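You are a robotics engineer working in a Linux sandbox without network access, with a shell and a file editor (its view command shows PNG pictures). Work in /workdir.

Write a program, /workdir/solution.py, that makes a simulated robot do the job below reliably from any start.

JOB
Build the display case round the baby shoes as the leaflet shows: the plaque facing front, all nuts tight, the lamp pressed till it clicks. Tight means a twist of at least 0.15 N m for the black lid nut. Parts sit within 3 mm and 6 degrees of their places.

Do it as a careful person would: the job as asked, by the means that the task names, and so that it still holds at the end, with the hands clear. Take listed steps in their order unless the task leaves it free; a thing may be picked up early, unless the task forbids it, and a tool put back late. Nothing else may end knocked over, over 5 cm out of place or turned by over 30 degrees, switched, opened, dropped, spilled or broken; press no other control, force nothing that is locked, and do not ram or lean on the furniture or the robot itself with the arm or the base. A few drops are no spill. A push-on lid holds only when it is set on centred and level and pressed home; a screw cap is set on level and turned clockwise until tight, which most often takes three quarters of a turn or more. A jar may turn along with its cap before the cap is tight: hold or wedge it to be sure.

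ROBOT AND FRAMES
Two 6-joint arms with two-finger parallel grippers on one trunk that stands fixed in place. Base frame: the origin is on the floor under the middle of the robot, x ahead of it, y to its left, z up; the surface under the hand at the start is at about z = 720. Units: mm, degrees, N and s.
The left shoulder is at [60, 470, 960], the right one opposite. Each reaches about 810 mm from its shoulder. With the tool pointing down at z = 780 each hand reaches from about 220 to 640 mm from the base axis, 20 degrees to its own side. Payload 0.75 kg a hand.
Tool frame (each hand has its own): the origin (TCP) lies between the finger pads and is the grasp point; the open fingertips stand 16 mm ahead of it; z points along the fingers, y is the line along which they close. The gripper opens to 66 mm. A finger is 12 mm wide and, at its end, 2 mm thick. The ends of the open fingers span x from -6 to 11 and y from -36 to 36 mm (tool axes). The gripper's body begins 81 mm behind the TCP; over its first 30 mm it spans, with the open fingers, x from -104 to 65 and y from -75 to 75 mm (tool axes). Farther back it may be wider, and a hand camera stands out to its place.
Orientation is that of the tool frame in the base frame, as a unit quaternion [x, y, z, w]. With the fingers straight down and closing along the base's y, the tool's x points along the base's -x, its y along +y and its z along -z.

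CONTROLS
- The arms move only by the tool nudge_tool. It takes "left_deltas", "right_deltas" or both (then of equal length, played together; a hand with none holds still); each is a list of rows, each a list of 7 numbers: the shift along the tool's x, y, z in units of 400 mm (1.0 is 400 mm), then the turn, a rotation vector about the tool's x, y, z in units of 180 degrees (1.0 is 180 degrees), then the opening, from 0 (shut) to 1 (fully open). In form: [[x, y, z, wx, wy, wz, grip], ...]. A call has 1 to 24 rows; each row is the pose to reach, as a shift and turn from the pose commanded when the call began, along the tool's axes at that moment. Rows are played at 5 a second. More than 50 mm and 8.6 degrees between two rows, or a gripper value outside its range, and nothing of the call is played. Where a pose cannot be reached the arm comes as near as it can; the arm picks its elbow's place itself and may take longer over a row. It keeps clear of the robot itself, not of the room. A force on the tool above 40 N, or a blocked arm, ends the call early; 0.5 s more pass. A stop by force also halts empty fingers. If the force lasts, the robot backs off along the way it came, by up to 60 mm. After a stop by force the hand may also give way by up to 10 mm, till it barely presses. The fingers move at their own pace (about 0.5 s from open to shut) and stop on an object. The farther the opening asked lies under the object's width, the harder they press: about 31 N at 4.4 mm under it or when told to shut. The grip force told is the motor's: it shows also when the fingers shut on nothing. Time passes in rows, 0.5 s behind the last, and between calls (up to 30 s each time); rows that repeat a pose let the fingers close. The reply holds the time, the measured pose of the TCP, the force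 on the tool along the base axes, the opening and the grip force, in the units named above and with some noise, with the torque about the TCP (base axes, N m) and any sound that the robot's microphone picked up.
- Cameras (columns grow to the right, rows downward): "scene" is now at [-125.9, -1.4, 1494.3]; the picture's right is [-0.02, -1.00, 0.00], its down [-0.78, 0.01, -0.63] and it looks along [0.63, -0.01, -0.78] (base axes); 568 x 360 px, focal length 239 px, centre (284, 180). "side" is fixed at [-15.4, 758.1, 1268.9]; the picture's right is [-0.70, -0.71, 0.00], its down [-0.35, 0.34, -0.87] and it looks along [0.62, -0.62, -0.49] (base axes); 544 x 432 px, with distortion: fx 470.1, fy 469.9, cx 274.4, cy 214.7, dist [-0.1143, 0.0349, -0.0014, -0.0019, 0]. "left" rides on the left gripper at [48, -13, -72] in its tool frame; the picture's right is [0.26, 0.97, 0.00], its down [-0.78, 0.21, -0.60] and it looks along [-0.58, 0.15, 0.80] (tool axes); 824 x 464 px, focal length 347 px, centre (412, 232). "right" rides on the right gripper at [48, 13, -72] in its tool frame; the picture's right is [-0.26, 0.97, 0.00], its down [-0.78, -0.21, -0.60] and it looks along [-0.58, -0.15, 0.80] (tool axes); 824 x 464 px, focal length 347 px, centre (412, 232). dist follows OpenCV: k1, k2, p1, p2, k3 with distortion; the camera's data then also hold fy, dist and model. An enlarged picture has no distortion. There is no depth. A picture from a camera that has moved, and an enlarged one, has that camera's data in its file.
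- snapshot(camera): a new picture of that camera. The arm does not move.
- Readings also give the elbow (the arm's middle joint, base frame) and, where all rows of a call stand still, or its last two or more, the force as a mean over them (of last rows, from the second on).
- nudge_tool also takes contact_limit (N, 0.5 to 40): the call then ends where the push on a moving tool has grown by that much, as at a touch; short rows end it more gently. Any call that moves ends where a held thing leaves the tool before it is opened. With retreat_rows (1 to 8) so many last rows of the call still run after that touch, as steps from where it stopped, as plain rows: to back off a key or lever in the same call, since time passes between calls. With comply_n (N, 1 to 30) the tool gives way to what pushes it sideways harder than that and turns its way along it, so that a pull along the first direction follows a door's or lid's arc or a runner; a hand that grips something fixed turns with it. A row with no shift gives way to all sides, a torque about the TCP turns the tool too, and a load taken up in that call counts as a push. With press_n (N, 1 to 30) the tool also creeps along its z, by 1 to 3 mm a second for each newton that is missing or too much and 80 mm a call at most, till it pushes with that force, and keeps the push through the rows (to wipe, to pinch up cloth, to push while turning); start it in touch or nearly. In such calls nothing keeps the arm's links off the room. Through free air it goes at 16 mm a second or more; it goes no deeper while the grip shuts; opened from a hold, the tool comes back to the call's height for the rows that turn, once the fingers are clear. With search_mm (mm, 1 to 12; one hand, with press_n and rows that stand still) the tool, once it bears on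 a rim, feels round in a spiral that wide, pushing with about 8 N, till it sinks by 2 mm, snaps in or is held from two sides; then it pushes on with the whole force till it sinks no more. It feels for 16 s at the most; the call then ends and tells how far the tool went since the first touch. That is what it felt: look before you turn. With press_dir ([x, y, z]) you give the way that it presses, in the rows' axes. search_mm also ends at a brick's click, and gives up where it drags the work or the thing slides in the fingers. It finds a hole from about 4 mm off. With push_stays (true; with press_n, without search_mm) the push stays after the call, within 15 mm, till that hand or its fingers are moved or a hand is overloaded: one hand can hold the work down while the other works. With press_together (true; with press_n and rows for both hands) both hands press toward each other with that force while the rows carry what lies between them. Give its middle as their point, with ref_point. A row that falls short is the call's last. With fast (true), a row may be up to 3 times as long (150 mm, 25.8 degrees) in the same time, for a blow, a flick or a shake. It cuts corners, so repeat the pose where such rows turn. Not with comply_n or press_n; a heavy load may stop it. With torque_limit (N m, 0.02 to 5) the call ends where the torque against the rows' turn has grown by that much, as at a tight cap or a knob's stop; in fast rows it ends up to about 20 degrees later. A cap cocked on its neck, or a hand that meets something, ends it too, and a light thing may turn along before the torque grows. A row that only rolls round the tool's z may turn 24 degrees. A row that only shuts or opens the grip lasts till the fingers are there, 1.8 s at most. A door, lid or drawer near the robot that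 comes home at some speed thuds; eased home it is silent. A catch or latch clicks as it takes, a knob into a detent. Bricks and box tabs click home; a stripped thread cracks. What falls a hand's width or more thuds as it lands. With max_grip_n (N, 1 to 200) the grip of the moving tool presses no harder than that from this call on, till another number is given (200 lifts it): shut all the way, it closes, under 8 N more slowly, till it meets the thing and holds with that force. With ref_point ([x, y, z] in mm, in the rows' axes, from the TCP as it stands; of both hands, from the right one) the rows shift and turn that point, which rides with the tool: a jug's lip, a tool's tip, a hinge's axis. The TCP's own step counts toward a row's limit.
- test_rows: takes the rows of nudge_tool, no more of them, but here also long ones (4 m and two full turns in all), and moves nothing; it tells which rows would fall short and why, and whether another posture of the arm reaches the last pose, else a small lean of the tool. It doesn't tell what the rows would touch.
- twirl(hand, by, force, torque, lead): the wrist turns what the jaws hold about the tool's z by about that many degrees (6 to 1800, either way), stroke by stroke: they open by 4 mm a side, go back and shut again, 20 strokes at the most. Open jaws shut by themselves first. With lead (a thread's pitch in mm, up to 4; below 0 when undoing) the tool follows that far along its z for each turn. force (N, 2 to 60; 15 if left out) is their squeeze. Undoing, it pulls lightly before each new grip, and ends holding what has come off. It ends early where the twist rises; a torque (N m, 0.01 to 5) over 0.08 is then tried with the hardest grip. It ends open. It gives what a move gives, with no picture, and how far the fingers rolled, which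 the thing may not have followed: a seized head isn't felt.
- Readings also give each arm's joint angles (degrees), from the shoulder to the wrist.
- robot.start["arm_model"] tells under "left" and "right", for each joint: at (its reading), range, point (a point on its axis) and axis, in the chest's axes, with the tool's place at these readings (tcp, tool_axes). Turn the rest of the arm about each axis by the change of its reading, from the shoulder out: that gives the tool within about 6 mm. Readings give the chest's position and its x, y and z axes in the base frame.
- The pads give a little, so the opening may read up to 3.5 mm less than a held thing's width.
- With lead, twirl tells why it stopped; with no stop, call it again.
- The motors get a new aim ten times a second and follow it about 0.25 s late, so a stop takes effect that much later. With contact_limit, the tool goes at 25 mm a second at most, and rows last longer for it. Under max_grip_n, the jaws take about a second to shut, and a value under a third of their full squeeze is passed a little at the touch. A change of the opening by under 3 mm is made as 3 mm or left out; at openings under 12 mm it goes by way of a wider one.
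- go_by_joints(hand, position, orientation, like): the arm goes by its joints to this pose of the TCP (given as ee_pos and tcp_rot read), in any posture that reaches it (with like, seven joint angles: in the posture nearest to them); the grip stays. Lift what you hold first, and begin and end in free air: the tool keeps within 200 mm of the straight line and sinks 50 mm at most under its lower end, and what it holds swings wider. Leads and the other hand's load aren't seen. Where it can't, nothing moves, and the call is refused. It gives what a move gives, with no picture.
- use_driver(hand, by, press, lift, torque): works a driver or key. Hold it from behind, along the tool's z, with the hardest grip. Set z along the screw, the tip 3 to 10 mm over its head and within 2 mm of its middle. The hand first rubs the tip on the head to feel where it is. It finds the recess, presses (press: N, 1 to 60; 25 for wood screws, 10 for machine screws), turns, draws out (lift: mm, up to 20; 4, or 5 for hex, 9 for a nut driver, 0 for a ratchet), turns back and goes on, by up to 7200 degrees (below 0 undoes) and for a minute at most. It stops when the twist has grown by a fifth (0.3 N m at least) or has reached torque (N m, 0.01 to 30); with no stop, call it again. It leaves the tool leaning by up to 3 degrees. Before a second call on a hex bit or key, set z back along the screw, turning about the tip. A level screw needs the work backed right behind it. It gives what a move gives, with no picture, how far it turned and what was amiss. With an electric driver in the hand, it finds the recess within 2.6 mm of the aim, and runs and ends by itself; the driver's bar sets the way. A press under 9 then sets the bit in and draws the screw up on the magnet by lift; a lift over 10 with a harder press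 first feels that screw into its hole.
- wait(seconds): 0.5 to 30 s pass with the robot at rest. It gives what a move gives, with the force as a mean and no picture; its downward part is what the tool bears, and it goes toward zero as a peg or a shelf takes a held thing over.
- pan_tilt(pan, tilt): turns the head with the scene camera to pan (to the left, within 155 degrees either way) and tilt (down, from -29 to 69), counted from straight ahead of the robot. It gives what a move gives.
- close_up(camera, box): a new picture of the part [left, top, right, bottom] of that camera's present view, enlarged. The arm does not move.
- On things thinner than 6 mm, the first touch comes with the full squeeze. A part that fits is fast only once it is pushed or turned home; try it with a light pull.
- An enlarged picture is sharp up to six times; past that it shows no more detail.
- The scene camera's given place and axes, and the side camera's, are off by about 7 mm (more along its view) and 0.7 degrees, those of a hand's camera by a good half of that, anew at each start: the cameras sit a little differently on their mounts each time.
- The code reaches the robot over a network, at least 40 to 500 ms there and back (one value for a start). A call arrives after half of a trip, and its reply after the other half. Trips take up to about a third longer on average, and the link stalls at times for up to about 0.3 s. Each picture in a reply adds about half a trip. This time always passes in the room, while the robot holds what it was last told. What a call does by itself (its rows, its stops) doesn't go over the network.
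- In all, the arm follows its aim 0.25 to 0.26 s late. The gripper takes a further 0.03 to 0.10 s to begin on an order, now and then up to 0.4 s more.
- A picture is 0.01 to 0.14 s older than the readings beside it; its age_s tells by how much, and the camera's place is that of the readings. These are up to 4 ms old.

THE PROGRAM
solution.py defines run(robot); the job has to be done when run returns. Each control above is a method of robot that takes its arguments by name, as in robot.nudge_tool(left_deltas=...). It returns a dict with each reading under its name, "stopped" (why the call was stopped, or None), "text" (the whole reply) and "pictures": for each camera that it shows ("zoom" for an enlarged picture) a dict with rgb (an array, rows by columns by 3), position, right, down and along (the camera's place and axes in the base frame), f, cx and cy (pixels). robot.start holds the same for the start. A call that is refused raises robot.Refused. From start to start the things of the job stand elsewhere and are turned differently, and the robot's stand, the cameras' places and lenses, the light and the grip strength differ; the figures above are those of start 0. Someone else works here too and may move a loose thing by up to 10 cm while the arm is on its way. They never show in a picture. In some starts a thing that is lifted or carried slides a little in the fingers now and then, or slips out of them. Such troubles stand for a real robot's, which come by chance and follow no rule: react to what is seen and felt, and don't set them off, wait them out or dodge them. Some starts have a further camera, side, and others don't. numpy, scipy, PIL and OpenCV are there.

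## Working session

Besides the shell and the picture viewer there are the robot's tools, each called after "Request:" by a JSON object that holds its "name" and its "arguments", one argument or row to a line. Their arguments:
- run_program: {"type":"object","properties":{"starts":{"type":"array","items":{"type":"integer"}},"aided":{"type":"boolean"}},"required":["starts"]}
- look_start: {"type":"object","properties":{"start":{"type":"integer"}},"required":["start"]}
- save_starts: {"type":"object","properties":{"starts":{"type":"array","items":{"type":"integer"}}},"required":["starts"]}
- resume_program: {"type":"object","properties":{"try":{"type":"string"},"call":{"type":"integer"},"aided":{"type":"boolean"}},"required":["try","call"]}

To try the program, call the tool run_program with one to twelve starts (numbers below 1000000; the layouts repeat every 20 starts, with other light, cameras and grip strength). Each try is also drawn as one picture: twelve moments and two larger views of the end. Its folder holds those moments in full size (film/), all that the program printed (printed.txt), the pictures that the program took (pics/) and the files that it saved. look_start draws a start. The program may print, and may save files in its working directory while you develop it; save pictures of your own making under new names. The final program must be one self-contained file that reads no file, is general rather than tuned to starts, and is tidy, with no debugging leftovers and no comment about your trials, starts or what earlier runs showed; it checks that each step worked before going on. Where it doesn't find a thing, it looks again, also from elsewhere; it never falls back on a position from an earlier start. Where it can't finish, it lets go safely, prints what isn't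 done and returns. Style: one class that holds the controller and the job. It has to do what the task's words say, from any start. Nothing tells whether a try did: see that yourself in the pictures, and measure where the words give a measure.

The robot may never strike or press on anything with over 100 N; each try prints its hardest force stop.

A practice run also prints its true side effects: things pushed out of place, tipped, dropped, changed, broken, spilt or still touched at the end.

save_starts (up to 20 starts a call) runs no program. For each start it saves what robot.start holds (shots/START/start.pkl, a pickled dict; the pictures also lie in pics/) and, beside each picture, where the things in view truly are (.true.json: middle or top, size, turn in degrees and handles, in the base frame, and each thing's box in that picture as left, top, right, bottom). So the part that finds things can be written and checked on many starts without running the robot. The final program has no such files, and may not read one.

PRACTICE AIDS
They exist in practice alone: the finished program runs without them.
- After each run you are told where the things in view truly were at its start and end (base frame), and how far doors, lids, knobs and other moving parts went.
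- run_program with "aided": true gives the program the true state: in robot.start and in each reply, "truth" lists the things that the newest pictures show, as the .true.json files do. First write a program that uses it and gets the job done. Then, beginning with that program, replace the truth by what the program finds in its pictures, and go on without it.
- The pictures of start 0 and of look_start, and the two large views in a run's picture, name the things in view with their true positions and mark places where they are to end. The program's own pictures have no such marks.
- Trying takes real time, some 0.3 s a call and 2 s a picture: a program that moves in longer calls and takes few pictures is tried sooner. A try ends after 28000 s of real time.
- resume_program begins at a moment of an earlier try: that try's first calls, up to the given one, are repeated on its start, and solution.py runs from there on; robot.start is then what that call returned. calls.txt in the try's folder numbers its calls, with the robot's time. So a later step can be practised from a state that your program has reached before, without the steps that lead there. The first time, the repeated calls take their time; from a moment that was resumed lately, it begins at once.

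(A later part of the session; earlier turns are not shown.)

```bash
cd /workdir && sed -n 1,520p solution.py
```

```text
"""Builds the display case round the baby shoes.

Every part, arm joint and camera is a node of one tree of frames. A Kalman filter corrects these frames
whenever a thing's edge model is fitted to a picture, and the last millimetres are found by touch.
"""
import functools
import itertools
from types import SimpleNamespace as Record

import cv2
import numpy as np
from scipy.spatial import ConvexHull
from scipy.spatial.transform import Rotation

X, Y, Z = np.eye(3)
DEG = np.pi / 180


# ---------------------------------------------------------------- frames

def frame(position=(0, 0, 0), turn=None):
    """A 4x4 pose from a position and a rotation matrix or rotation vector."""
    pose = np.eye(4)
    pose[:3, 3] = position
    if turn is not None:
        turn = np.asarray(turn, float)
        pose[:3, :3] = turn if turn.ndim == 2 else cv2.Rodrigues(turn)[0]
    return pose


def shift(x=0.0, y=0.0, z=0.0):
    return frame((x, y, z))


def spin(axis, degrees):
    return frame(turn=np.asarray(axis) * degrees * DEG)


def inverse(pose):
    back = pose[:3, :3].T
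    return frame(-back @ pose[:3, 3], back)


def apply(pose, points):
    return np.asarray(points, float) @ pose[:3, :3].T + pose[:3, 3]


def nudged(pose, step):
    """The pose shifted by step[:3] (mm) and turned by step[3:] (degrees) in its own axes."""
    return pose @ frame(step[:3], np.asarray(step[3:]) * DEG)


def step_between(a, b):
    """The step with which nudged() leads from pose a to pose b."""
    change = inverse(a) @ b
    return np.r_[change[:3, 3], Rotation.from_matrix(change[:3, :3]).as_rotvec() / DEG]


def carried_over(pose):
    """The matrix that turns a small step of this pose into the same motion of the frame it is given in."""
    (x, y, z), turn = pose[:3, 3] * DEG, pose[:3, :3]
    rates = np.zeros((6, 6))
    rates[:3, :3] = rates[3:, 3:] = turn
    rates[:3, 3:] = np.array([[0, -z, y], [z, 0, -x], [-y, x, 0]]) @ turn
    return rates


def unit(vector):
    vector = np.asarray(vector, float)
    return vector / np.maximum(np.linalg.norm(vector, axis=-1, keepdims=True), 1e-9)


def angle_between(a, b):
    return np.arccos(np.clip(unit(a) @ unit(b), -1, 1)) / DEG


def yaw_of(pose):
    return np.arctan2(pose[1, 0] - pose[0, 1], pose[0, 0] + pose[1, 1]) / DEG


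def node(parent, pose, **more):
    """A frame in the tree: pose is given in the parent's frame, and a joint may turn the frame on from there."""
    return Record(parent=parent, pose=pose, turn=np.eye(4), slot=None, **more)


def where(item):
    return np.eye(4) if item is None else where(item.parent) @ item.pose @ item.turn


def chain(item):
    """The nodes from the root to this one, each with its pose before its joint."""
    if item is None:
        return []
    above = chain(item.parent)
    return above + [(item, above[-1][1] @ item.parent.turn @ item.pose if above else item.pose)]


# ---------------------------------------------------------------- solids

NOTHING = np.zeros((0, 8, 3))


def wedge(foot, head):
    """The eight corners of a solid between two level rectangles, each given as (x, x, y, y, z)."""
    return np.array([[[x, y, level[4]] for level in (foot, head) for y in level[2:4] for x in level[:2]]], float)


def block(size, x=0.0, y=0.0, low=0.0):
    """A box that stands on the height low."""
    plan = (x - size[0] / 2, x + size[0] / 2, y - size[1] / 2, y + size[1] / 2)
    return wedge(plan + (low,), plan + (low + size[2],))


def face_normals(solids):
    faces = np.array([[0, 2, 6, 4], [0, 1, 5, 4], [0, 1, 3, 2], [1, 3, 7, 5], [2, 3, 7, 6], [4, 5, 7, 6]])
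    corners = solids[:, faces]
    return unit(np.cross(corners[:, :, 2] - corners[:, :, 0], corners[:, :, 3] - corners[:, :, 1]))


def clearance(some, others, most=15.0):
    """The least gap between two sets of solids (below 0 where they overlap), or most if it is wider."""
    apart = np.maximum(some.min(1)[:, None] - others.max(1), others.min(1) - some.max(1)[:, None]).max(2)
    first, second = np.nonzero(apart < most)
    if len(first) == 0:
        return most
    a, b = face_normals(some)[first], face_normals(others)[second]
    skew = unit(np.cross(a[:, :, None], b[:, None, :3]).reshape(len(a), -1, 3))
    axes = np.concatenate([a, b, skew], 1).transpose(0, 2, 1)
    along_a, along_b = some[first] @ axes, others[second] @ axes
    gaps = np.maximum(along_a.min(1) - along_b.max(1), along_b.min(1) - along_a.max(1))
    return min(most, np.where(np.linalg.norm(axes, axis=1) > 0.5, gaps, -np.inf).max(1).min())


def hidden(points, solids):
    """Which points the solids hide from an eye at the origin."""
    if len(solids) == 0 or len(points) == 0:
        return np.zeros(len(points), bool)
    normals = face_normals(solids)
    extents = solids @ normals.transpose(0, 2, 1)
    along = (points - 0.8 * unit(points)) @ normals.reshape(-1, 3).T
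    along = np.where(np.abs(along) < 1e-9, 1e-9, along).reshape(len(points), -1, 6)
    first, second = extents.min(1) / along, extents.max(1) / along
    enter, leave = np.minimum(first, second).max(2), np.maximum(first, second).min(2)
    return np.any((enter < leave) & (enter < 1) & (enter > 0), 1)


# ---------------------------------------------------------------- edge models

# How a thing's colour differs from its surroundings; ANY where that is not known.
ANY, BRIGHT, DARK = np.zeros(3), np.ones(3) / 3 ** 0.5, -np.ones(3) / 3 ** 0.5
REDDISH, YELLOWISH, GREENISH = np.array([[1.2, -1.2, 0.0], [0.8, 0.4, -1.2], [-1.1, 0.2, -0.1]])
# An edge shows wherever one of its faces does, only on the outline, always, or as the outline of tinted glass.
SHARP, SMOOTH, ALWAYS, TINTED = range(4)
# What a clear pane makes of the colour behind it, and the axes (light, red, green) in which such steps are compared.
GLASS_PASSES, GLASS_ADDS = np.array([0.72, 0.79, 0.79]), 22.0
HUES = np.array([[1, 1, 1], [2, -1, -1], [0, 1, -1]]).T / [27, 5.6, 3.5]


def edges(starts, ends, face_a, face_b, tone=ANY, kind=SHARP, crease=BRIGHT, weight=1.0):
    """Rows of: start, end, the two faces' normals, outline tone, tone of face a against b, kind, weight."""
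    columns = [np.broadcast_to(np.asarray(c, float), (len(starts), 3))
               for c in (starts, ends, face_a, face_b, tone, crease)]
    return np.hstack(columns + [np.tile([kind, weight], (len(starts), 1))])


def rectangle(length, width, x=0.0, y=0.0):
    return np.array([[1, 1], [-1, 1], [-1, -1], [1, -1]]) * [length / 2, width / 2] + [x, y]


def circle(radius, x=0.0, y=0.0, sides=24):
    angles = np.arange(sides) * 2 * np.pi / sides
    return np.c_[np.cos(angles), np.sin(angles)] * radius + [x, y]


def loop(outline, z):
    """The corners of an anticlockwise outline, the corners after them, and the sides' outward normals."""
    corners = np.c_[outline, np.full(len(outline), float(z))]
    following = np.roll(corners, -1, 0)
    return corners, following, unit(np.cross(following - corners, Z))


def prism(outline, low, high, tone=ANY, kind=SHARP, weight=1.0, crease=BRIGHT):
    top, top_next, normals = loop(outline, high)
    foot, foot_next, _ = loop(outline, low)
    upright = SMOOTH if len(outline) > 16 else kind
    return np.vstack([edges(top, top_next, Z, normals, tone, kind, crease, weight),
                      edges(foot, foot_next, -Z, normals, tone, kind, ANY, weight),
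                      edges(foot, top, normals, np.roll(normals, 1, 0), tone, upright, ANY, weight)])


def rim(outline, z, tone=ANY, weight=1.0):
    """The upper edge of a hole or recess."""
    corners, following, normals = loop(outline, z)
    return edges(corners, following, Z, -normals, tone, weight=weight)


def border(points, facing, tone, weight=1.0):
    """A line on a surface that faces that way; what lies to the line's left has the tone."""
    points = np.asarray(points, float)
    outward = unit(np.cross(np.diff(points, axis=0), facing))
    return edges(points[:-1], points[1:], facing, unit(facing + 0.01 * outward), tone, SHARP, tone, weight)


def patch(outline, z, tone, weight=1.0):
    """The border of a level patch of colour."""
    corners = loop(outline, z)[0]
    return border(np.vstack([corners, corners[:1]]), Z, tone, weight)


def rounded(points, tone):
    """The outline of a smooth body that is stretched over the points."""
    hull = ConvexHull(points)
    pairs = [(face, other, [k for k in corners if k in hull.simplices[other]])
             for face, corners in enumerate(hull.simplices) for other in hull.neighbors[face] if face < other]
    faces, others, ends = (np.array(column) for column in zip(*pairs))
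    return edges(points[ends[:, 0]], points[ends[:, 1]], hull.equations[faces, :3], hull.equations[others, :3], tone, SMOOTH)


def moved(model, pose):
    """The edge model of a thing that has this pose."""
    rows = model.copy()
    rows[:, :6] = apply(pose, model[:, :6].reshape(-1, 2, 3)).reshape(-1, 6)
    rows[:, 6:12] = (model[:, 6:12].reshape(-1, 2, 3) @ pose[:3, :3].T).reshape(-1, 6)
    return rows


def project(view, points):
    """Pixels of points given in the camera's frame."""
    return points[..., :2] / np.maximum(points[..., 2:], 1.0) * view.f + view.centre


def visible_samples(view, model, pose, solids, spacing, whole=False):
    """Points along the model's visible edges; its pose and the solids are given in the camera's frame.

    With whole, those outside the picture are kept too.
    """
    eye = inverse(pose)[:3, 3]
    middle = (model[:, :3] + model[:, 3:6]) / 2
    front_a = np.sum(unit(eye - middle) * model[:, 6:9], 1) > 0
    front_b = np.sum(unit(eye - middle) * model[:, 9:12], 1) > 0
    kind = model[:, 18]
    shown = (kind == ALWAYS) | (front_a != front_b) | (front_a & (kind == SHARP))
    model, crease = model[shown], (front_a & front_b)[shown]
    ends = apply(pose, model[:, :6].reshape(-1, 2, 3))
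    length = np.linalg.norm(np.diff(project(view, ends), axis=1)[:, 0], axis=1)
    length = np.where(ends[..., 2].min(1) < 10, 800, np.minimum(length, 3000))
    counts = np.maximum(np.round(length / spacing), length > spacing / 4).astype(int)
    index = np.repeat(np.arange(len(model)), counts)
    along = (np.arange(len(index)) - np.repeat(np.cumsum(counts) - counts, counts) + 0.5) / counts[index]
    rows, crease = model[index], crease[index, None]
    direction = unit(rows[:, 3:6] - rows[:, :3])
    points = rows[:, :3] + (rows[:, 3:6] - rows[:, :3]) * along[:, None]
    seen = apply(pose, points)
    pixels = project(view, seen)
    tangents = unit(project(view, apply(pose, points + 0.1 * direction)) - pixels)
    normals = tangents[:, ::-1] * [-1, 1]
    within_a = np.cross(direction, rows[:, 6:9])
    within_a *= -np.sign(np.sum(within_a * rows[:, 9:12], 1, keepdims=True))
    inward = np.where(crease & within_a.any(1, keepdims=True), within_a, -unit(rows[:, 6:9] + rows[:, 9:12]))
    normals *= np.sign(np.sum((project(view, apply(pose, points + 0.1 * inward)) - pixels) * normals, 1, keepdims=True))
    height, width = view.image.shape[:2]
    keep = (seen[:, 2] > 10) & (whole | np.all((pixels > 3) & (pixels < [width - 4, height - 4]), 1))
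    keep[keep] = ~hidden(seen[keep], solids)
    share = np.minimum(length[index] / counts[index] / spacing, 1.0)
    return Record(points=points[keep], pixels=pixels[keep], normals=normals[keep], tinted=rows[keep, 18] == TINTED,
                  tones=np.where(crease, rows[:, 15:18], rows[:, 12:15])[keep], weights=(rows[:, 19] * share)[keep],
                  span=np.minimum(length[index] / counts[index], spacing)[keep])


def tint_steps(profile, slope, width):
    """The profiles' slopes towards the colour that glass would give them, and how well the whole step suits glass."""
    ahead, behind = (profile[:, np.clip(np.arange(profile.shape[1]) + side * width, 0, profile.shape[1] - 1)] for side in (1, -1))
    expected, found = (behind * (GLASS_PASSES - 1) + GLASS_ADDS) @ HUES, (ahead - behind) @ HUES
    return 7 * np.sum(slope @ HUES * unit(expected), 2), np.exp(-np.sum((found - 0.9 * expected) ** 2, 2) / 5)


def edge_candidates(view, samples, reach, faint, keep=4):
    """For each sample the offsets along its normal of the nearby picture edges, and their worth (0 to 1)."""
    stride, blur = 1.0 if reach > 12 else 0.5, max(1.0 if samples.tinted.any() else 0.7, reach / 25)
    offsets = np.arange(-reach - 2, reach + 2.01, stride)
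    tangents = samples.normals[:, ::-1] * [-1, 1] * samples.span[:, None]
    profile, alongs = 0.0, np.linspace(-0.4, 0.4, 9 if samples.tinted.any() else 5)
    for along in alongs:
        grid = (samples.pixels + along * tangents)[:, None] + samples.normals[:, None] * offsets[None, :, None]
        profile = profile + cv2.remap(view.image, grid.astype(np.float32), None, cv2.INTER_LINEAR,
                                      borderMode=cv2.BORDER_REPLICATE).astype(np.float32) / len(alongs)
    profile = cv2.GaussianBlur(profile, (0, 1), blur / stride)
    slope = np.gradient(profile, stride, axis=1)
    signed = np.einsum('ijk,ik->ij', slope, samples.tones)
    strength, suits = np.where(samples.tones.any(1)[:, None], signed, np.linalg.norm(slope, axis=2)), np.ones(signed.shape)
    strength[samples.tinted], suits[samples.tinted] = tint_steps(profile[samples.tinted], slope[samples.tinted], round(2 * blur / stride))
    before, here, after = strength[:, :-2], strength[:, 1:-1], strength[:, 2:]
    peaks = np.where((here > before) & (here >= after), np.maximum(here, 0), 0) * suits[:, 1:-1]
    best = np.argsort(-peaks, 1)[:, :keep]
    before, here, after, peaks = (np.take_along_axis(a, best, 1) for a in (before, here, after, peaks))
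    refined = np.clip(0.5 * (before - after) / np.minimum(before - 2 * here + after, -1e-6), -0.5, 0.5)
    worth = peaks ** 2 / (peaks ** 2 + faint ** 2)
    return offsets[1:-1][best] + refined * stride, worth * np.sqrt(peaks / np.maximum(peaks[:, :1], 1e-6))


def fit_edges(view, model, start, doubt, solids, faint, tries=1500):
    """Lays an edge model onto a picture. start is its expected pose in the camera's frame, doubt that pose's covariance.

    Returns the step from start, its covariance, and how much of the model's visible edges lies on edges of the picture.
    """
    root, random = np.linalg.cholesky(doubt), np.random.default_rng(0)
    x, spread = np.zeros(6), np.eye(6)
    fit = Record(step=np.zeros(6), doubt=doubt, pose=start, match=0.0, support=0.0, shown=0.0)
    size = np.ptp(model[:, :3], axis=0).max() * view.f / max(np.linalg.norm(start[:3, 3]), 100)
    for _ in range(6):
        samples = visible_samples(view, model, fit.pose, solids, np.clip(size / 14, 4, 12))
        if len(samples.points) < 4:
            break
        seen, weights = apply(fit.pose, samples.points), samples.weights
        across = np.c_[samples.normals, -np.sum(samples.normals * seen[:, :2], 1) / seen[:, 2]] * view.f / seen[:, 2:]
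        across = across @ fit.pose[:3, :3]
        slopes = np.c_[across @ fit.pose[:3, :3].T @ start[:3, :3], np.cross(samples.points, across) * DEG] @ root
        sigma = np.sqrt(np.percentile(np.sum(slopes @ spread * slopes, 1), 75))
        reach = float(np.clip(np.ceil(2.5 * sigma), 4, 90))
        offsets, worth = edge_candidates(view, samples, reach, faint, 4 if reach < 20 else 8)

        def agreement(steps, width, some=slice(None)):
            gaps = ((steps @ slopes[some].T)[..., None] - offsets[some]).astype(np.float32)
            return worth[some] * np.exp(gaps ** 2 * np.float32(-0.5 / width ** 2))

        def merit(steps, width, some=slice(None)):
            near = agreement(steps, width, some).max(-1)
            return near @ weights[some] * (weights.sum() / weights[some].sum()) - 0.5 * np.sum((x + steps) ** 2, -1)

        def settle(step, width, last):
            while True:
                for _ in range(3):
                    near = agreement(step, width)
                    near = near / (near.sum(1, keepdims=True) + 0.15) * weights[:, None] / width ** 2
                    information = slopes.T * near.sum(1) @ slopes + np.eye(6)
                    step = np.linalg.solve(information, slopes.T @ np.sum(near * offsets, 1) - x)
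                if width <= last:
                    return step, information
                width = max(last, width * 0.6)

        last, seeds = max(0.7, reach / 20), np.zeros((1, 6))
        if reach > 5:
            draws = random.multivariate_normal(np.zeros(6), spread, tries)
            some = random.permutation(len(slopes))[:100]
            seeds = np.vstack([seeds, draws[np.argsort(-merit(draws, reach / 7, some))[:6]]])
        step, information = max((settle(seed, max(reach / 6, 1.2), last) for seed in seeds), key=lambda s: merit(s[0], last * 1.3))
        x, left = x + step, np.linalg.inv(information)
        support = agreement(step, 1.0).max(1) @ weights
        fit = Record(step=root @ x, doubt=root @ left @ root.T, pose=nudged(start, root @ x), surprise=x @ x,
                     match=support / weights.sum(), support=support, shown=weights.sum())
        if reach <= 5 and np.percentile(np.abs(slopes @ step), 90) < 1.0:
            break
        spread = spread / 12 + left if reach > 14 else left
    return fit


# ---------------------------------------------------------------- arm and gripper

UPPER_ARM, FOREARM, WRIST_TO_TCP, REACH = np.array([60.0, 0.0, 300.0]), 300.0, 199.7, 594.0
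LINKS = [shift(), shift(), frame(UPPER_ARM), shift(z=200), shift(z=FOREARM - 200), shift(z=70), shift(z=WRIST_TO_TCP - 70)]
JOINT_AXES = [Z, Y, Y, Z, Y, Z]
JOINT_RANGES = np.array([[-170, 170], [-100, 67], [25, 155], [-165, 165], [12, 121], [-168, 168]])
# How far each joint's seat, and last the tool's, may lie from its drawing (mm and degrees).
SEAT_ERRORS = np.array([[12, 12, 6, 0.4, 0.4, 2.5], [1, 1, 1, 0.2, 1.2, 0.2], [0.6, 0.6, 1, 0.2, 1.2, 0.2],
                        [0.7, 0.7, 0.7, 0.2, 0.3, 3.0], [0.7, 0.7, 0.7, 0.2, 2.5, 0.2], [0.7, 0.7, 0.5, 0.2, 0.2, 3.5],
                        [0.6, 0.6, 0.6, 0.3, 0.3, 0.3]])
# What is left of the tool's error beyond these, and changes from one posture to the next.
POSTURE_ERROR = np.array([0.7, 0.7, 0.7, 0.2, 0.2, 0.2])
# How far friction lets each joint trail its aim (degrees).
FRICTION_BAND = np.array([0.24, 0.65, 0.42, 0.13, 0.08, 0.24])
# How firmly each joint's motor holds its aim (N m a degree).
STIFFNESS = np.array([1.2, 4.1, 3.9, 1.0, 2.4, 0.25])
DOWN, OPEN, STROKE_ROWS = spin(Y, 180), 66.0, 20
PAD = np.array([3.5, 0.0, 11.0])
HAND_BODY = np.vstack([wedge((-33, 33, -76, 76, -112), (-33, 33, -76, 76, -80)),
                       wedge((-106, 0, -26, 26, -172), (-106, 0, -26, 26, -100)),
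                       wedge((-35, 35, -32, 32, -235), (-35, 35, -32, 32, -112))])


def forward(shoulder, joints):
    """The tool's pose, as the arm reads it, at these joint angles (degrees)."""
    pose = frame(shoulder)
    for link, axis, angle in zip(LINKS, JOINT_AXES, joints):
        pose = pose @ link @ spin(axis, angle)
    return pose @ LINKS[6]


def wrist_of(pose):
    return pose[..., :3, 3] - pose[..., :3, 2] * WRIST_TO_TCP


def backward(shoulder, pose):
    """The joint angles, elbow up, for one tool pose or many; beyond reach the arm is stretched towards it."""
    x, y, z = (wrist_of(pose) - shoulder).T
    upper, crank = np.linalg.norm(UPPER_ARM), np.arctan2(UPPER_ARM[0], UPPER_ARM[2])
    bend = np.arccos(np.clip((x * x + y * y + z * z - upper ** 2 - FOREARM ** 2) / (2 * upper * FOREARM), -1, 1))
    heading = np.arctan2(y, x)
    lean = np.arctan2(np.hypot(x, y), z) - np.arctan2(FOREARM * np.sin(bend), upper + FOREARM * np.cos(bend))
    forearm = Rotation.from_euler('ZY', np.array([heading, lean + bend]).T).as_matrix()
    rest = np.swapaxes(forearm, -1, -2) @ pose[..., :3, :3]
    return np.array([heading, lean - crank, bend + crank, np.arctan2(rest[..., 1, 2], rest[..., 0, 2]),
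                     np.arccos(np.clip(rest[..., 2, 2], -1, 1)), np.arctan2(rest[..., 2, 1], -rest[..., 2, 0])]).T / DEG


def sag(joints):
    """How far the arm's weight bends each joint (degrees)."""
    upper, fore, twist, wrist = np.array([joints[1] + 11.3, joints[1] + joints[2], joints[3], joints[4]]) * DEG
    hand = np.sin(fore) * np.cos(wrist) + np.cos(fore) * np.sin(wrist) * np.cos(twist)
    beyond_elbow = np.sin(fore) + 0.3 * hand
    return np.array([0, 0.65 * (np.sin(upper) + beyond_elbow), 0.63 * beyond_elbow, 0, 0.23 * hand, 0])


def hand_solids(gap, side):
    """The gripper at this opening, in the tool's frame; side is where its camera sits along y."""
    inner, middle = gap / 2, 13 * side
    finger = np.vstack([wedge((-21.5, 21.5, inner + 3, inner + 25, -40), (-2.5, 10, inner, inner + 2, 16.3)),
                        wedge((-24, 24, inner + 4, inner + 25, -80), (-29, 29, inner + 3, inner + 25.5, -40))])
    camera = wedge((33, 69, middle - 13, middle + 13, -98), (43, 69, middle - 13, middle + 13, -67))
    return np.vstack([finger, finger * [1, -1, 1], camera, HAND_BODY])


def finger_edges(gap):
    """The fingers' outline as the hand's camera sees it."""
    rows = []
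    for side in (1, -1):
        corners = np.array([[7.5, 0.04, 16.1], [-1.04, -0.11, 16.1], [9.1, 0.32, 16.1], [20.43, 24.84, -40], [-20.88, 5.37, -40]])
        near, far, outer, outer_root, far_root = (corners + [0, gap / 2, 0]) * [1, side, 1]
        for start, end, first, last, facing in ((outer, outer_root, 0.03, 0.7, side), (far, far_root, 0.03, 0.9, -side),
                                                (near, far, 0.1, 0.9, -side)):
            rows.append(edges([start + (end - start) * first], [start + (end - start) * last], facing * Y, facing * Y, DARK, ALWAYS, DARK))
    return np.vstack(rows)


# ---------------------------------------------------------------- pictures

def as_view(picture):
    left, _, right = np.linalg.svd(np.array([picture['right'], picture['down'], picture['along']], float).T)
    return Record(image=picture['rgb'], f=picture['f'], centre=np.array([picture['cx'], picture['cy']]) - 0.5,
                  pose=frame(picture['position'], left @ right))


def pixels_of(view, points):
    return project(view, apply(inverse(view.pose), points))


def mosaic(whole, tiles):
    """One finer picture, made from a camera's whole view and enlarged parts of it."""
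    def lens(view):
        return np.array([[view.f, 0, view.centre[0]], [0, view.f, view.centre[1]], [0, 0, 1]]) @ view.pose[:3, :3].T

    zoom = tiles[0].f / whole.f
    fine = Record(f=tiles[0].f, centre=(whole.centre + 0.5) * zoom - 0.5, pose=whole.pose)
    size = tuple(int(side * zoom) for side in whole.image.shape[1::-1])
    coarse = cv2.warpPerspective(whole.image, lens(fine) @ np.linalg.inv(lens(whole)), size, flags=cv2.INTER_CUBIC)
    fine.image = coarse.copy()
    for tile in tiles:
        warp = lens(fine) @ np.linalg.inv(lens(tile))
        part = cv2.warpPerspective(tile.image, warp, size, flags=cv2.INTER_CUBIC, borderMode=cv2.BORDER_REPLICATE)
        inside = cv2.warpPerspective(np.ones(tile.image.shape[:2], np.uint8), warp, size, flags=cv2.INTER_NEAREST) > 0
        fine.image[inside] = np.clip(part[inside] * (coarse[inside].mean(0) / part[inside].mean(0)), 0, 255)
    return fine


def edge_map(view, scale):
    """The view shrunk by this scale, with the direction of each pixel's colour slope in place of its colour."""
    small = cv2.resize(view.image, None, fx=scale, fy=scale, interpolation=cv2.INTER_AREA)
    small = cv2.GaussianBlur(np.log(small.astype(np.float32) + 20), (0, 0), 0.8)
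    slopes = np.dstack([cv2.Sobel(small, cv2.CV_32F, *order, scale=1 / 8) for order in ((1, 0), (0, 1))])
    slopes /= np.sqrt(np.sum(slopes ** 2, 2, keepdims=True) + 0.04 ** 2)
    return Record(image=slopes, f=view.f * scale, centre=(view.centre + 0.5) * scale - 0.5, pose=view.pose)


def likely_poses(view, model, grain, area, height, yaws, count, taken=NOTHING):
    """Upright poses at which the model's edges meet the picture's, best first.

    They lie within area (least and greatest x and y), but not where the solids taken stand.
    """
    low, high = np.array(area, float)
    distance = np.linalg.norm(np.r_[(low + high) / 2, height] - view.pose[:3, 3])
    slopes = edge_map(view, min(1.0, distance / view.f / grain * 1.5))
    to_camera, limit = inverse(view.pose), np.array(slopes.image.shape[1::-1]) - 1
    cells = np.ceil((high - low) / (distance / 3)).astype(int)
    size = (high - low) / cells
    offsets = np.array(np.meshgrid(*[np.arange(-side / 2, side / 2, grain) for side in size], [0.0])).reshape(3, -1).T
    moves = (offsets @ to_camera[:3, :3].T).astype(np.float32)
    extent = np.ptp(model[:, :3], axis=0).max() * slopes.f / distance
    random, found = np.random.default_rng(0), []
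    for cell in np.ndindex(*cells):
        middle, free = low + size * (np.array(cell) + 0.5), np.ones(len(moves), bool)
        for corner, sides in zip(taken[:, 0, :2], taken[:, 1:3, :2] - taken[:, :1, :2]):
            shares = (middle + offsets[:, :2] - corner) @ np.linalg.pinv(sides)
            free &= np.any((shares < 0) | (shares > 1), 1)
        for yaw in yaws:
            pose = shift(*middle, height) @ spin(Z, yaw)
            samples = visible_samples(slopes, model, to_camera @ pose, NOTHING, max(extent / 20, 1.5), whole=True)
            tones = np.where(samples.tones.any(1, keepdims=True), unit(samples.tones), BRIGHT)
            wanted = (samples.normals[:, :, None] * tones[:, None]).reshape(-1, 6).astype(np.float32)
            points = apply(to_camera @ pose, samples.points).astype(np.float32)
            chosen, order = np.flatnonzero(free), random.permutation(len(points))
            for some, keep in ((order[:14], len(moves) // 25 + 1), (order, 10 * count)):
                pixels = np.clip(np.rint(project(slopes, points[some] + moves[chosen, None])), 0, limit).astype(int)
                answer = np.einsum('ijk,jk->ij', slopes.image[pixels[..., 1], pixels[..., 0]], wanted[some])
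                answer = np.where(samples.tones[some].any(1), answer, np.abs(answer) - 0.1)
                score = answer @ samples.weights[some] / max(samples.weights[some].sum(), 1e-6)
                best = np.argsort(-score)[:keep]
                chosen, score = chosen[best], score[best]
            found.append(np.c_[score, middle + offsets[chosen, :2], np.full(len(score), yaw)])
    found, poses = np.vstack(found), []
    while len(poses) < count and len(found):
        _, x, y, yaw = found[found[:, 0].argmax()]
        poses.append(shift(x, y, height) @ spin(Z, yaw))
        found = found[np.hypot(found[:, 1] - x, found[:, 2] - y) > 4 * grain]
    return poses


def colours_at(view, points):
    """The logarithms of a picture's colours at a grid of points."""
    return np.log(cv2.remap(view.image, pixels_of(view, points).astype(np.float32), None, cv2.INTER_LINEAR) + 20.0)
```

```bash
cd /workdir && sed -n 520,900p solution.py
```

```text
def brassy(view, pose):
    """Whether a picture is yellower than wood where a plaque at this pose would be."""
    colours = colours_at(view, apply(pose, [[(x, 0, z) for x in range(-12, 13, 6)] for z in range(12, 31, 6)]))
    return np.percentile(colours @ [-1, 2, -1], 70) > 0.28


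def lettering(view, pose):
    """How much the light varies in a picture where a plaque at this pose has its first word; 0 if it faces away."""
    points = np.array([[(x, -2, z) for x in np.arange(-11, 11, 0.5)] for z in np.arange(21, 27, 0.5)])
    light = colours_at(view, apply(pose, points)).mean(2)
    return np.std(light - cv2.blur(light, (13, 1))) * (unit(apply(inverse(pose), view.pose[:3, 3]))[1] < -0.2)


def true_way_round(view, pose):
    """The half turn, if any, that puts a plaque fitted at this pose the way round that its lettering tells.

    If its back shows, it is taken to stand upright or to have fallen forwards.
    """
    flips = [shift(z=16) @ turn @ shift(z=-16) for turn in (shift(), spin(X, 180), spin(Y, 180), spin(Z, 180))]
    flips = [flip for flip in flips if (pose @ flip)[2, 2] > -0.5]
    shows = [lettering(view, pose @ flip) for flip in flips]
    if max(shows) > 0.03:
        return flips[np.argmax(shows)]
    return max(flips, key=lambda flip: unit((inverse(pose @ flip) @ view.pose)[:3, 3])[1] * 3 - (pose @ flip)[0, 2])


# ---------------------------------------------------------------- the kit

TABLE, MAT_HEIGHT, BASE_HEIGHT, MAT_SIZE = 720.0, 10.0, 22.0, np.array([291.0, 829.5])
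RODS = [(70, -105), (70, 105), (-70, -105), (-70, 105)]
ROD_TOP, POST_TOP, LID_THICKNESS, RING_TOP = 92.0, 76.5, 5.0, 17.0
ROOF = POST_TOP + LID_THICKNESS
MIRROR = np.array([1, -1, 1])


def kind(name, model, solids, period, grain=2.5, **more):
    """A kind of thing. Its frame lies in the middle of its foot, and it looks the same after a turn by period.

    It is searched for by its mark and known by its portrait, which includes the stand that it is delivered in;
    raised is its foot's height over the mat there, and faint the least contrast of its edges.
    A fit has to match better than sure to find it, and better than good to follow it.
    holds are the points where the pads may take it, turns and tilts the hand's directions, width what the pads then span.
    feet are the points that have to find an opening, within play.
    One that tumbles is small enough to stand anywhere, and after a fall it may be tipped by the angles topples.
    """
    solids = np.vstack(solids)
    usual = dict(portrait=model, mark=model, stand_solids=NOTHING, raised=0.0, faint=4.0, good=0.45, sure=0.58, clear=False,
                 pane=False, tumbles=False, topples=(), turns=(0, 180), tilts=range(-55, 56, 5), grasps=None,
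                 feet=[(0, 0, 0)], play=0.7)
    return Record(name=name, model=model, solids=solids, period=period, grain=grain, height=solids[..., 2].max(initial=0),
                  **{**usual, **more})


def base_kind():
    """The base's frame lies in the middle of its top. Its hollows are kept by their middles, since parts come to cover them."""
    side = np.array([[0, -45.0], [17.1, -33.6], [24.1, -16.2], [27.05, 10.9], [20.1, 75.6], [15.6, 86.2], [0, 96.7]])
    sole = np.vstack([side, side[-2:0:-1] * [-1, 1]])
    hollows = {(x, 26): rim(sole + [x, 0], 0, DARK) for x in (32, -32)}
    hollows[28, -71], hollows[-36, -71] = rim(rectangle(25.6, 25.6, 28, -71), 0), rim(rectangle(5.2, 41.2, -36, -71), 0, BRIGHT)
    body = [prism(rectangle(170, 240), -BASE_HEIGHT, 0, REDDISH)[:8]]
    for x, y in RODS:
        hollows[x, y] = np.vstack([rim(rectangle(21.2, 21.2, x, y), 0), prism(circle(2.7, x, y), 5, 76)[48:]])
        body.append(prism(circle(3, x, y), 79, 90)[48:])
    solids = [block((170, 240, BASE_HEIGHT), low=-BASE_HEIGHT)] + [block((3.5, 3.5, ROD_TOP), x, y) for x, y in RODS]
    return kind('base', np.vstack(body + list(hollows.values())), solids, 360, 6.0, raised=BASE_HEIGHT, body=body, hollows=hollows)


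def shoe_kind():
    skin = np.array([[-64, 0, 10], [-62, 11, 12], [-51, 18.5, 13], [-23, 19.3, 9], [25.7, 23.8, 11], [41, 22.1, 12],
                     [53.5, 17.2, 13], [62.3, 8.8, 16], [65.1, 0, 16.5], [-63.1, 0, 45.5], [-59.7, 8.2, 45.2], [-50, 15, 39.4],
                     [-24.7, 15.8, 37.4], [-8.5, 14.3, 40.7], [39, 18.5, 23.6], [54.3, 10.8, 23.6]])
    collar = np.array([[-14.8, 0, 44.6], [-11.9, 10.1, 43.3], [-23.1, 12.8, 37.8], [-36.1, 13.2, 35.4], [-49.1, 11.2, 40.5],
                       [-56.9, 6, 44.4], [-59.5, 0, 45]])
    badge = np.array([[-15.5, 19.1, 12.9], [9, 21.6, 13.6], [14.3, 20.7, 25.6], [16.8, 15.1, 33.1], [-7, 14.7, 41.2],
                      [-14.1, 19.7, 20.5], [-15.5, 19.1, 12.9]])
    outward = unit([0, 1, 0.3])
    model = [rounded(np.vstack([skin, skin[skin[:, 1] > 0] * MIRROR]), BRIGHT),
             border(np.vstack([collar, (collar * MIRROR)[-2::-1]]), Z, DARK),
             border(badge[::-1], outward, DARK), border(badge * MIRROR, outward * MIRROR, DARK)]
    solids = [block((128, 45, 23)), wedge((-64, 40, -21, 21, 23), (-63, -5, -14, 14, 45))]
    return kind('shoe', np.vstack(model), solids, 360, 4.0, holds=[(x, 0, 14) for x in (0, -15, 15, -30, 30, -42, 42)], width=43.0, good=0.35,
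                feet=[(60, 0, 0), (-60, 0, 0)], play=1.5)


def post_kind():
    quarter = np.array([(10, 2.75), (10, 10), (2.75, 10), (2.75, 5.8), (-2.75, 5.8)])
    outline = np.vstack([quarter @ np.linalg.matrix_power([[0, 1], [-1, 0]], k) for k in range(4)])
    model = [prism(outline, 0, 81, weight=2.5)[:20], rim(circle(3.6, sides=12), 81, BRIGHT, 2.5), prism(rectangle(20, 20), 0, 81)[4:]]
    for out in (X, Y, -X, -Y):
        for across in (2.75, -2.75):
            ends = 10 * out + across * np.cross(Z, out) + np.outer([0, 81], Z)
            model.append(border(ends[::int(np.sign(across))], out, DARK))
    return kind('post', np.vstack(model), [block((20, 20, 81))], 90, 2.0, holds=[(0, 0, 55), (0, 0, 70)],
                turns=range(0, 360, 45), tilts=range(-55, 91, 5), width=20.0, topples=(90, 68))


def pane_kind(name, length, tone=None):
    """A clear pane is searched for by its rack, the other one by its tone. Seen edge on, a pane shows its profile."""
    blocks, outline = [(x, y) for y in (-6, 6) for x in (-45, 45)], rectangle(length, 4)
    if tone is None:
        rack = np.vstack([prism(rectangle(13, 8, x, y), 0, 17, YELLOWISH)[:4] for x, y in blocks])
        model, profile = (prism(outline, 0, 75, ANY, shows, crease=ANY) for shows in (TINTED, ALWAYS))
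        looks = dict(grain=3.0, portrait=np.vstack([profile, rack]), mark=rack, faint=2.0, good=0.3, clear=True)
    else:
        model = profile = prism(outline, 0, 75, crease=ANY)
        looks = dict(grain=5.0, **dict.fromkeys(('mark', 'portrait'), prism(outline, 0, 75, tone, crease=ANY)))
    holds = [(x, 0, z) for z in (57, 66) for x in (0, -15, 15, -30, 30, -45, 45, -60, 60) if abs(x) < length / 2 - 15]
    return kind(name, model, [block((length, 4, 75))], 180, pane=True, profile=profile, holds=holds, width=4.0,
                stand_solids=np.vstack([block((13, 8, 17), x, y) for x, y in blocks]), **looks)


def lid_kind():
    ring = [prism(circle(23.9, sides=32), LID_THICKNESS, RING_TOP, BRIGHT, weight=2.0)[:32],
            rim(circle(19.4, sides=32), RING_TOP, BRIGHT, 2.0)]
    plate = [prism(rectangle(170, 240), 0, LID_THICKNESS, ANY, ALWAYS, crease=ANY)[:8]]
    holes = [patch(circle(4.2, x, y, 12), z, ANY) for x, y in RODS for z in (0, LID_THICKNESS)]
    return kind('lid', np.vstack(ring + plate + holes), [block((170, 240, LID_THICKNESS)), block((40, 40, RING_TOP))], 180, 2.0,
                faint=2.0, clear=True, good=0.3, raised=12.0, stand_solids=block((130, 150, 12), low=-12), mark=np.vstack(ring),
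                holds=[(0, 0, 12.5)], turns=range(0, 360, 15), width=47.8, tilts=range(-35, 36, 5),
                feet=[(x, y, 0) for x, y in RODS], play=1.1)


def nut_kind():
    """Seen from straight above, the nut's top may shine as bright as the mat."""
    body, bore = prism(circle(10.87), 0, 11, DARK), circle(3.2, sides=12)
    model, portrait = [prism(circle(10.87), 0, 11)[:24], body[24:], rim(bore, 11, BRIGHT, 2.5)], np.vstack([body, rim(bore, 11, BRIGHT)])
    return kind('nut', np.vstack(model), [block((19, 19, 11))], 0, portrait=portrait, mark=portrait, faint=2.5, good=0.43, sure=0.78,
                holds=[(0, 0, 7.5)], turns=range(0, 360, 15), width=21.5, tumbles=True, topples=(90,))


BASE, SHOE, POST, LID, NUT = base_kind(), shoe_kind(), post_kind(), lid_kind(), nut_kind()
MAT = kind('mat', patch(rectangle(*MAT_SIZE), 0, -YELLOWISH), [block((*MAT_SIZE, MAT_HEIGHT), low=-MAT_HEIGHT)], 180, good=0.3)
SHORT_PANE, LONG_PANE, PANEL = pane_kind('short pane', 127), pane_kind('long pane', 197), pane_kind('green panel', 197, GREENISH)
IN_STAND = np.vstack([prism(rectangle(40, 4), 8, 32, YELLOWISH), prism(rectangle(54, 24), 0, 8, YELLOWISH)[:8]])
PLAQUE = kind('plaque', prism(rectangle(40, 4), 0, 32, YELLOWISH), [block((40, 4, 32))], 360, 2.0, portrait=IN_STAND, mark=IN_STAND,
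              stand_solids=block((54, 24, 8)), holds=[(x, 0, 21) for x in (0, -10, 10)], width=4.0, topples=(90,))
CUBE = kind('cube', prism(rectangle(23.7, 23.7), 0, 23.9, REDDISH), [block((24, 24, 24))], 90, holds=[(0, 0, 17)],
            turns=range(0, 360, 90), width=24.0, tumbles=True)
LAMP = kind('lamp', np.vstack([prism(circle(19.2), 0, 21, BRIGHT), patch(circle(6, sides=12), 23.3, DARK, 2.0)]),
            [block((34, 34, 23.3))], 0, 3.0, holds=[(0, 0, 17)], turns=np.arange(0, 360, 7.5), width=38.2, good=0.4, sure=0.72,
            tumbles=True, topples=(90,))
KIT = [(SHOE, 2), (PANEL, 1), (LID, 1), (POST, 4), (LONG_PANE, 1), (SHORT_PANE, 2), (PLAQUE, 1), (LAMP, 1), (NUT, 4), (CUBE, 1)]
TABLE_TOP = block((2000, 3000, 30), 1190, low=TABLE - 30)
TRUNK = np.vstack([block((336, 1200, 333), low=500)] + [block((150, 150, 500), 60, y, 500) for y in (470, -470)])
CASE = block((170, 240, ROOF))
LEAFLET = wedge((171, 366, -240, 400, -8), (296, 366, -240, 400, 262))


def place(sort, x, y, z, yaw, *mouths, proud=0.0):
    """Where a part belongs in the base's frame; at the heights mouths over that seat it has to find an opening.

    It stands proud of the seat until it is screwed or pressed home; rest is what is left of that.
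    """
    seats = np.array([shift(x, y, z) @ spin(Z, yaw + turn) for turn in range(0, 360, sort.period or 15)])
    return Record(kind=sort, seats=seats, mouths=mouths, depth=max(mouths, default=0), proud=proud, rest=proud, turned=0.0,
                  guides=[], thing=None, done=False)


def leaflet_steps():
    """The places to be filled, step by step; a place's guides are those whose parts form its opening."""
    posts = [place(POST, x, y, -5.2, 0, ROD_TOP + 3.2, 4.3) for x, y in RODS]
    panes = [place(sort, x, y, 0, yaw, POST_TOP) for sort, x, y, yaw in
             ((PANEL, 70, 0, 90), (SHORT_PANE, 0, 105, 0), (SHORT_PANE, 0, -105, 0), (LONG_PANE, -70, 0, 90))]
    for pane in panes:
        pane.guides = sorted(posts, key=lambda post: np.linalg.norm(post.seats[0, :2, 3] - pane.seats[0, :2, 3]))[:2]
    lid, nuts = place(LID, 0, 0, POST_TOP, 0, ROD_TOP - POST_TOP), [place(NUT, x, y, ROOF, 0, ROD_TOP - ROOF, proud=4) for x, y in RODS]
    lamp = place(LAMP, 0, 0, ROOF, 0, RING_TOP - LID_THICKNESS, proud=3)
    lamp.guides = [lid]
    return [[place(SHOE, x, 26, -3, -90, 4) for x in (32, -32)],
            [place(PLAQUE, -36, -71, -8, -90, 8), place(CUBE, 28, -71, -8, 0, 8)],
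            posts, panes, [lid], nuts, [lamp]]


def lowest(sort, pose):
    """The height of the lowest point of a thing at this pose."""
    return apply(pose, np.vstack([*sort.solids, sort.model[:, :3]]))[:, 2].min()


def grasp_at(hold, turn, tilt):
    """The tool's pose with the pads on this point; a tilted hand holds a little higher, to keep its tips off the floor."""
    rise = 5.3 * np.cos(tilt * DEG) + 6.5 * np.sin(abs(tilt) * DEG) - 5.3
    return frame(np.asarray(hold) + rise * Z) @ spin(Z, turn) @ spin(Y, -tilt) @ DOWN @ frame(-PAD)


def spare_grasps(sort):
    """Grasps for what lies awkwardly: a hemmed-in shoe with the hand leaned aside, and the fallen plaque by its edges."""
    if sort is SHOE:
        return [grasp_at((x, 0, 15), turn, tilt) @ frame(PAD) @ spin(X, lean) @ frame(-PAD)
                for x in (0, -25, 25) for turn in sort.turns for tilt in range(-40, 41, 10) for lean in (-13, -7, 7, 13)]
    return [spin(X, 90 * side) @ grasp_at((0, 20 * side, 4.8), turn, tilt)
            for side in (1, -1) for turn in (90, 270) for tilt in sort.tilts if sort is PLAQUE]


def grasps_of(sort):
    """The tool poses, in the thing's frame, at which the hand may take it, and what speaks against each."""
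    if sort.grasps is None:
        choices, spare = list(itertools.product(np.array(sort.holds, float), sort.turns, sort.tilts)), spare_grasps(sort)
        costs = [np.sum((hold - sort.holds[0]) ** 2) / 1400 + (sort is POST and turn % 90 > 0 or sort.pane and hold[2] > 60)
                 for hold, turn, _ in choices]
        sort.grasps = np.array([grasp_at(*choice) for choice in choices] + spare), np.array(costs + [4.0] * len(spare))
    return sort.grasps


def span(sort, grasp):
    """What the pads span at a grasp."""
    return 40.0 if sort is PLAQUE and abs(grasp[0, 1]) > 0.5 else sort.width


def opening_for(sort, grasp):
    return min(span(sort, grasp) + 20, OPEN)


def awkwardness(poses):
    """What speaks against a tilted hand, the more so if its camera is underneath."""
    tilt, dip = np.arccos(np.clip(-poses[..., 2, 2], -1, 1)) / DEG, np.arcsin(np.clip(-poses[..., 2, 0], 0, 1)) / DEG
    return (tilt / 40) ** 2 + dip / 80


def least_gap(sort):
    """The least opening that the fingers read with such a thing between them."""
    return max(sort.width * 0.75 - 3.5, 0.8)


# ---------------------------------------------------------------- the robot at work

class DisplayCase:
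    """The controller and the job."""

    def __init__(self, robot):
        self.robot = robot
        self.nodes, self.doubt = [], np.zeros((0, 0))
        self.things, self.lost, self.stands, self.mirages = [], [], [], []
        self.base, self.mat, self.head, self.area, self.intent = node(None, shift(), kind=BASE, seen=False), None, None, None, None
        self.clicks = 0
        self.arms = [self.new_arm('left', 1), self.new_arm('right', -1)]
        self.steps = leaflet_steps()

    def new_arm(self, name, side):
        arm = Record(name=name, side=side, shoulder=np.array([60.0, 470.0 * side, 960.0]), seats=[], joints=None, held=None,
                     command=None, in_step=False, opening=OPEN, trim=np.zeros((2, 6)), parked=False, watched=[], shunned=[])
        for link, errors in zip([frame(arm.shoulder)] + LINKS[1:], SEAT_ERRORS):
            arm.seats.append(self.admit(node(arm.seats[-1] if arm.seats else None, link), errors))
        arm.tool = self.admit(node(arm.seats[-1], shift()), POSTURE_ERROR)
        arm.grip = self.admit(node(arm.tool, frame(PAD)), np.zeros(6))
        self.take_readings(arm, self.robot.start)
        view = as_view(self.robot.start['pictures'][name])
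        mount = inverse(forward(arm.shoulder, arm.joints)) @ view.pose
        arm.camera = self.admit(node(arm.tool, mount, name=name, lens=view), [3, 3, 4, 0.4, 0.4, 0.4])
        return arm

    # ------------------------------------------------------------ the filter

    def admit(self, item, errors):
        """Takes a node into the filter, or starts it anew, with these standard errors."""
        if item.slot is None:
            item.slot = slice(len(self.doubt), len(self.doubt) + 6)
            self.nodes.append(item)
            self.doubt = np.pad(self.doubt, (0, 6))
        self.doubt[item.slot] = self.doubt[:, item.slot] = 0
        self.loosen(item, errors)
        return item

    def loosen(self, item, errors):
        self.doubt[item.slot, item.slot] += np.diag(np.square(errors))

    def slopes(self, camera, thing):
        """How the thing's pose, as the camera sees it, follows the errors of all nodes."""
        slopes, to_thing = np.zeros((6, len(self.doubt))), inverse(where(thing))
        for sign, end in ((1, thing), (-1, camera)):
            for item, pose in chain(end):
                if item.slot is not None:
                    slopes[:, item.slot] += sign * carried_over(to_thing @ pose)
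        return slopes

    def sight(self, view, thing, model=None):
        """Fits a thing to a picture, starting from what the filter expects."""
        sort, to_camera = thing.kind, inverse(where(view.camera))
        start, slopes = to_camera @ where(thing), self.slopes(view.camera, thing)
        ray = inverse(start)[:3, 3]
        edge_on = model is None and sort.pane and abs(unit(ray)[1]) < 0.3
        model = sort.profile if edge_on else sort.model if model is None else model
        roughness = 0.35 / np.ptp(model[:, :3], axis=0).max()
        blind = np.array([edge_on, False, edge_on, False, edge_on, sort.period == 0])
        slopes[blind] = 0
        prior = slopes @ self.doubt @ slopes.T + np.diag(np.where(blind, 1.0, [0.15] * 3 + [roughness / DEG] * 3)) ** 2
        prior[:3, :3] += np.outer(ray, ray) * roughness ** 2
        solids = np.vstack([self.obstacles(thing, opaque=True)]
                           + [self.arm_solids(arm, arm.camera is not view.camera) for arm in self.arms if thing.parent is not arm.tool])
        fit = fit_edges(view, model, start, prior, apply(to_camera, solids), sort.faint)
        fit.slopes, fit.prior, fit.good = slopes, prior, fit.match > (0.5 if edge_on else sort.good) and fit.support > 8
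        return fit

    def gain(self, fit):
        return self.doubt @ fit.slopes.T @ np.linalg.inv(fit.prior)

    def believe(self, fit):
        gain = self.gain(fit)
        change = gain @ fit.step
        self.doubt += np.diag((0.03 * change) ** 2) - gain @ (fit.prior - fit.doubt) @ gain.T
        self.doubt = (self.doubt + self.doubt.T) / 2
        for item in self.nodes:
            item.pose = nudged(item.pose, change[item.slot])

    def observe(self, view, thing, loose=None, errors=None, model=None):
        """Corrects the filter by a thing in a picture; tells whether it was there.

        The node loose may have shifted by about errors, which is believed only where it fits the picture clearly better.
        """
        fit = self.sight(view, thing, model)
        if loose is not None and fit.match < 0.8:
            before = self.doubt.copy()
            self.loosen(loose, errors)
            other = self.sight(view, thing, model)
            if other.good and other.match > fit.match + 0.12 and other.support > fit.support + 2:
                fit = other
            else:
                self.doubt = before
        if fit.good:
            self.believe(fit)
        return fit.good

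    # ------------------------------------------------------------ what stands in the room

    def obstacles(self, without=None, opaque=False):
        """The solids of all things but one; with opaque only those that can hide something."""
        solids = [NOTHING]
        for thing in self.things:
            if thing is not without and not (opaque and (thing.kind.clear or thing is self.mat)):
                solids.append(apply(where(thing), thing.kind.solids))
        if not opaque:
            solids += self.stands + [TABLE_TOP, TRUNK, apply(where(self.mat), LEAFLET)]
        return np.vstack(solids)

    def arm_solids(self, arm, whole):
        solids = apply(where(arm.tool), hand_solids(arm.gap, -arm.side))
        forearm = apply(where(arm.seats[2]), block((70, 70, FOREARM + 60), low=-30))
        return np.vstack([solids, forearm]) if whole else solids[:4]

    def snapshot(self, camera, box=None):
        reply = self.robot.snapshot(camera=camera.name) if box is None else self.robot.close_up(camera=camera.name, box=box)
        view = as_view(reply['pictures'][camera.name if box is None else 'zoom'])
        view.camera = camera
        return view

    def close_up(self, camera, *things):
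        """A camera's enlarged picture of these things."""
        corners = np.vstack([apply(where(thing), thing.kind.solids) for thing in things]).reshape(-1, 3)
        pixels = project(camera.lens, apply(inverse(where(camera)), corners))
        size = np.array(camera.lens.image.shape[1::-1], float)
        tile = size * np.clip(np.max((np.ptp(pixels, axis=0) + 8) / size), 1 / 6, 1)
        corner = np.clip((pixels.min(0) + pixels.max(0) - tile) / 2, 0, size - tile)
        return self.snapshot(camera, np.r_[corner, corner + tile].tolist())

    def turn_head(self, pan):
        self.robot.pan_tilt(pan=pan, tilt=52)
        head = node(None, shift(), name='scene')
        head.lens = self.snapshot(head)
        head.pose = head.lens.pose
        self.head = self.admit(head, [7, 7, 10, 0.7, 0.7, 0.7])

    def overview(self):
        """A fine picture of the whole table from the head, with the arms out of the way."""
        for arm in self.arms:
            self.park(arm)
        whole = self.snapshot(self.head)
        size = np.array(whole.image.shape[1::-1], float)
        tile = size * whole.f / 1000
        corners = np.clip(pixels_of(whole, [[215, 640, TABLE], [215, -640, TABLE], [720, 0, TABLE + 90]]), 1, size - 1)
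        low, high = corners.min(0), corners.max(0)
        starts = [np.linspace(low[k], high[k] - tile[k], int(np.ceil((high[k] - low[k]) / tile[k]))) for k in (0, 1)]
        view = mosaic(whole, [self.snapshot(self.head, np.r_[corner, corner + tile].tolist()) for corner in itertools.product(*starts)])
        view.camera = self.head
        return view

    def placed(self, sort=None):
        return [spot for step in self.steps for spot in step if spot.thing is not None and (sort is None or spot.kind is sort)]

    def base_model(self):
        filled = {tuple(spot.seats[0, :2, 3]) for spot in self.placed()}
        return np.vstack(BASE.body + [rows for middle, rows in BASE.hollows.items() if middle not in filled])
```

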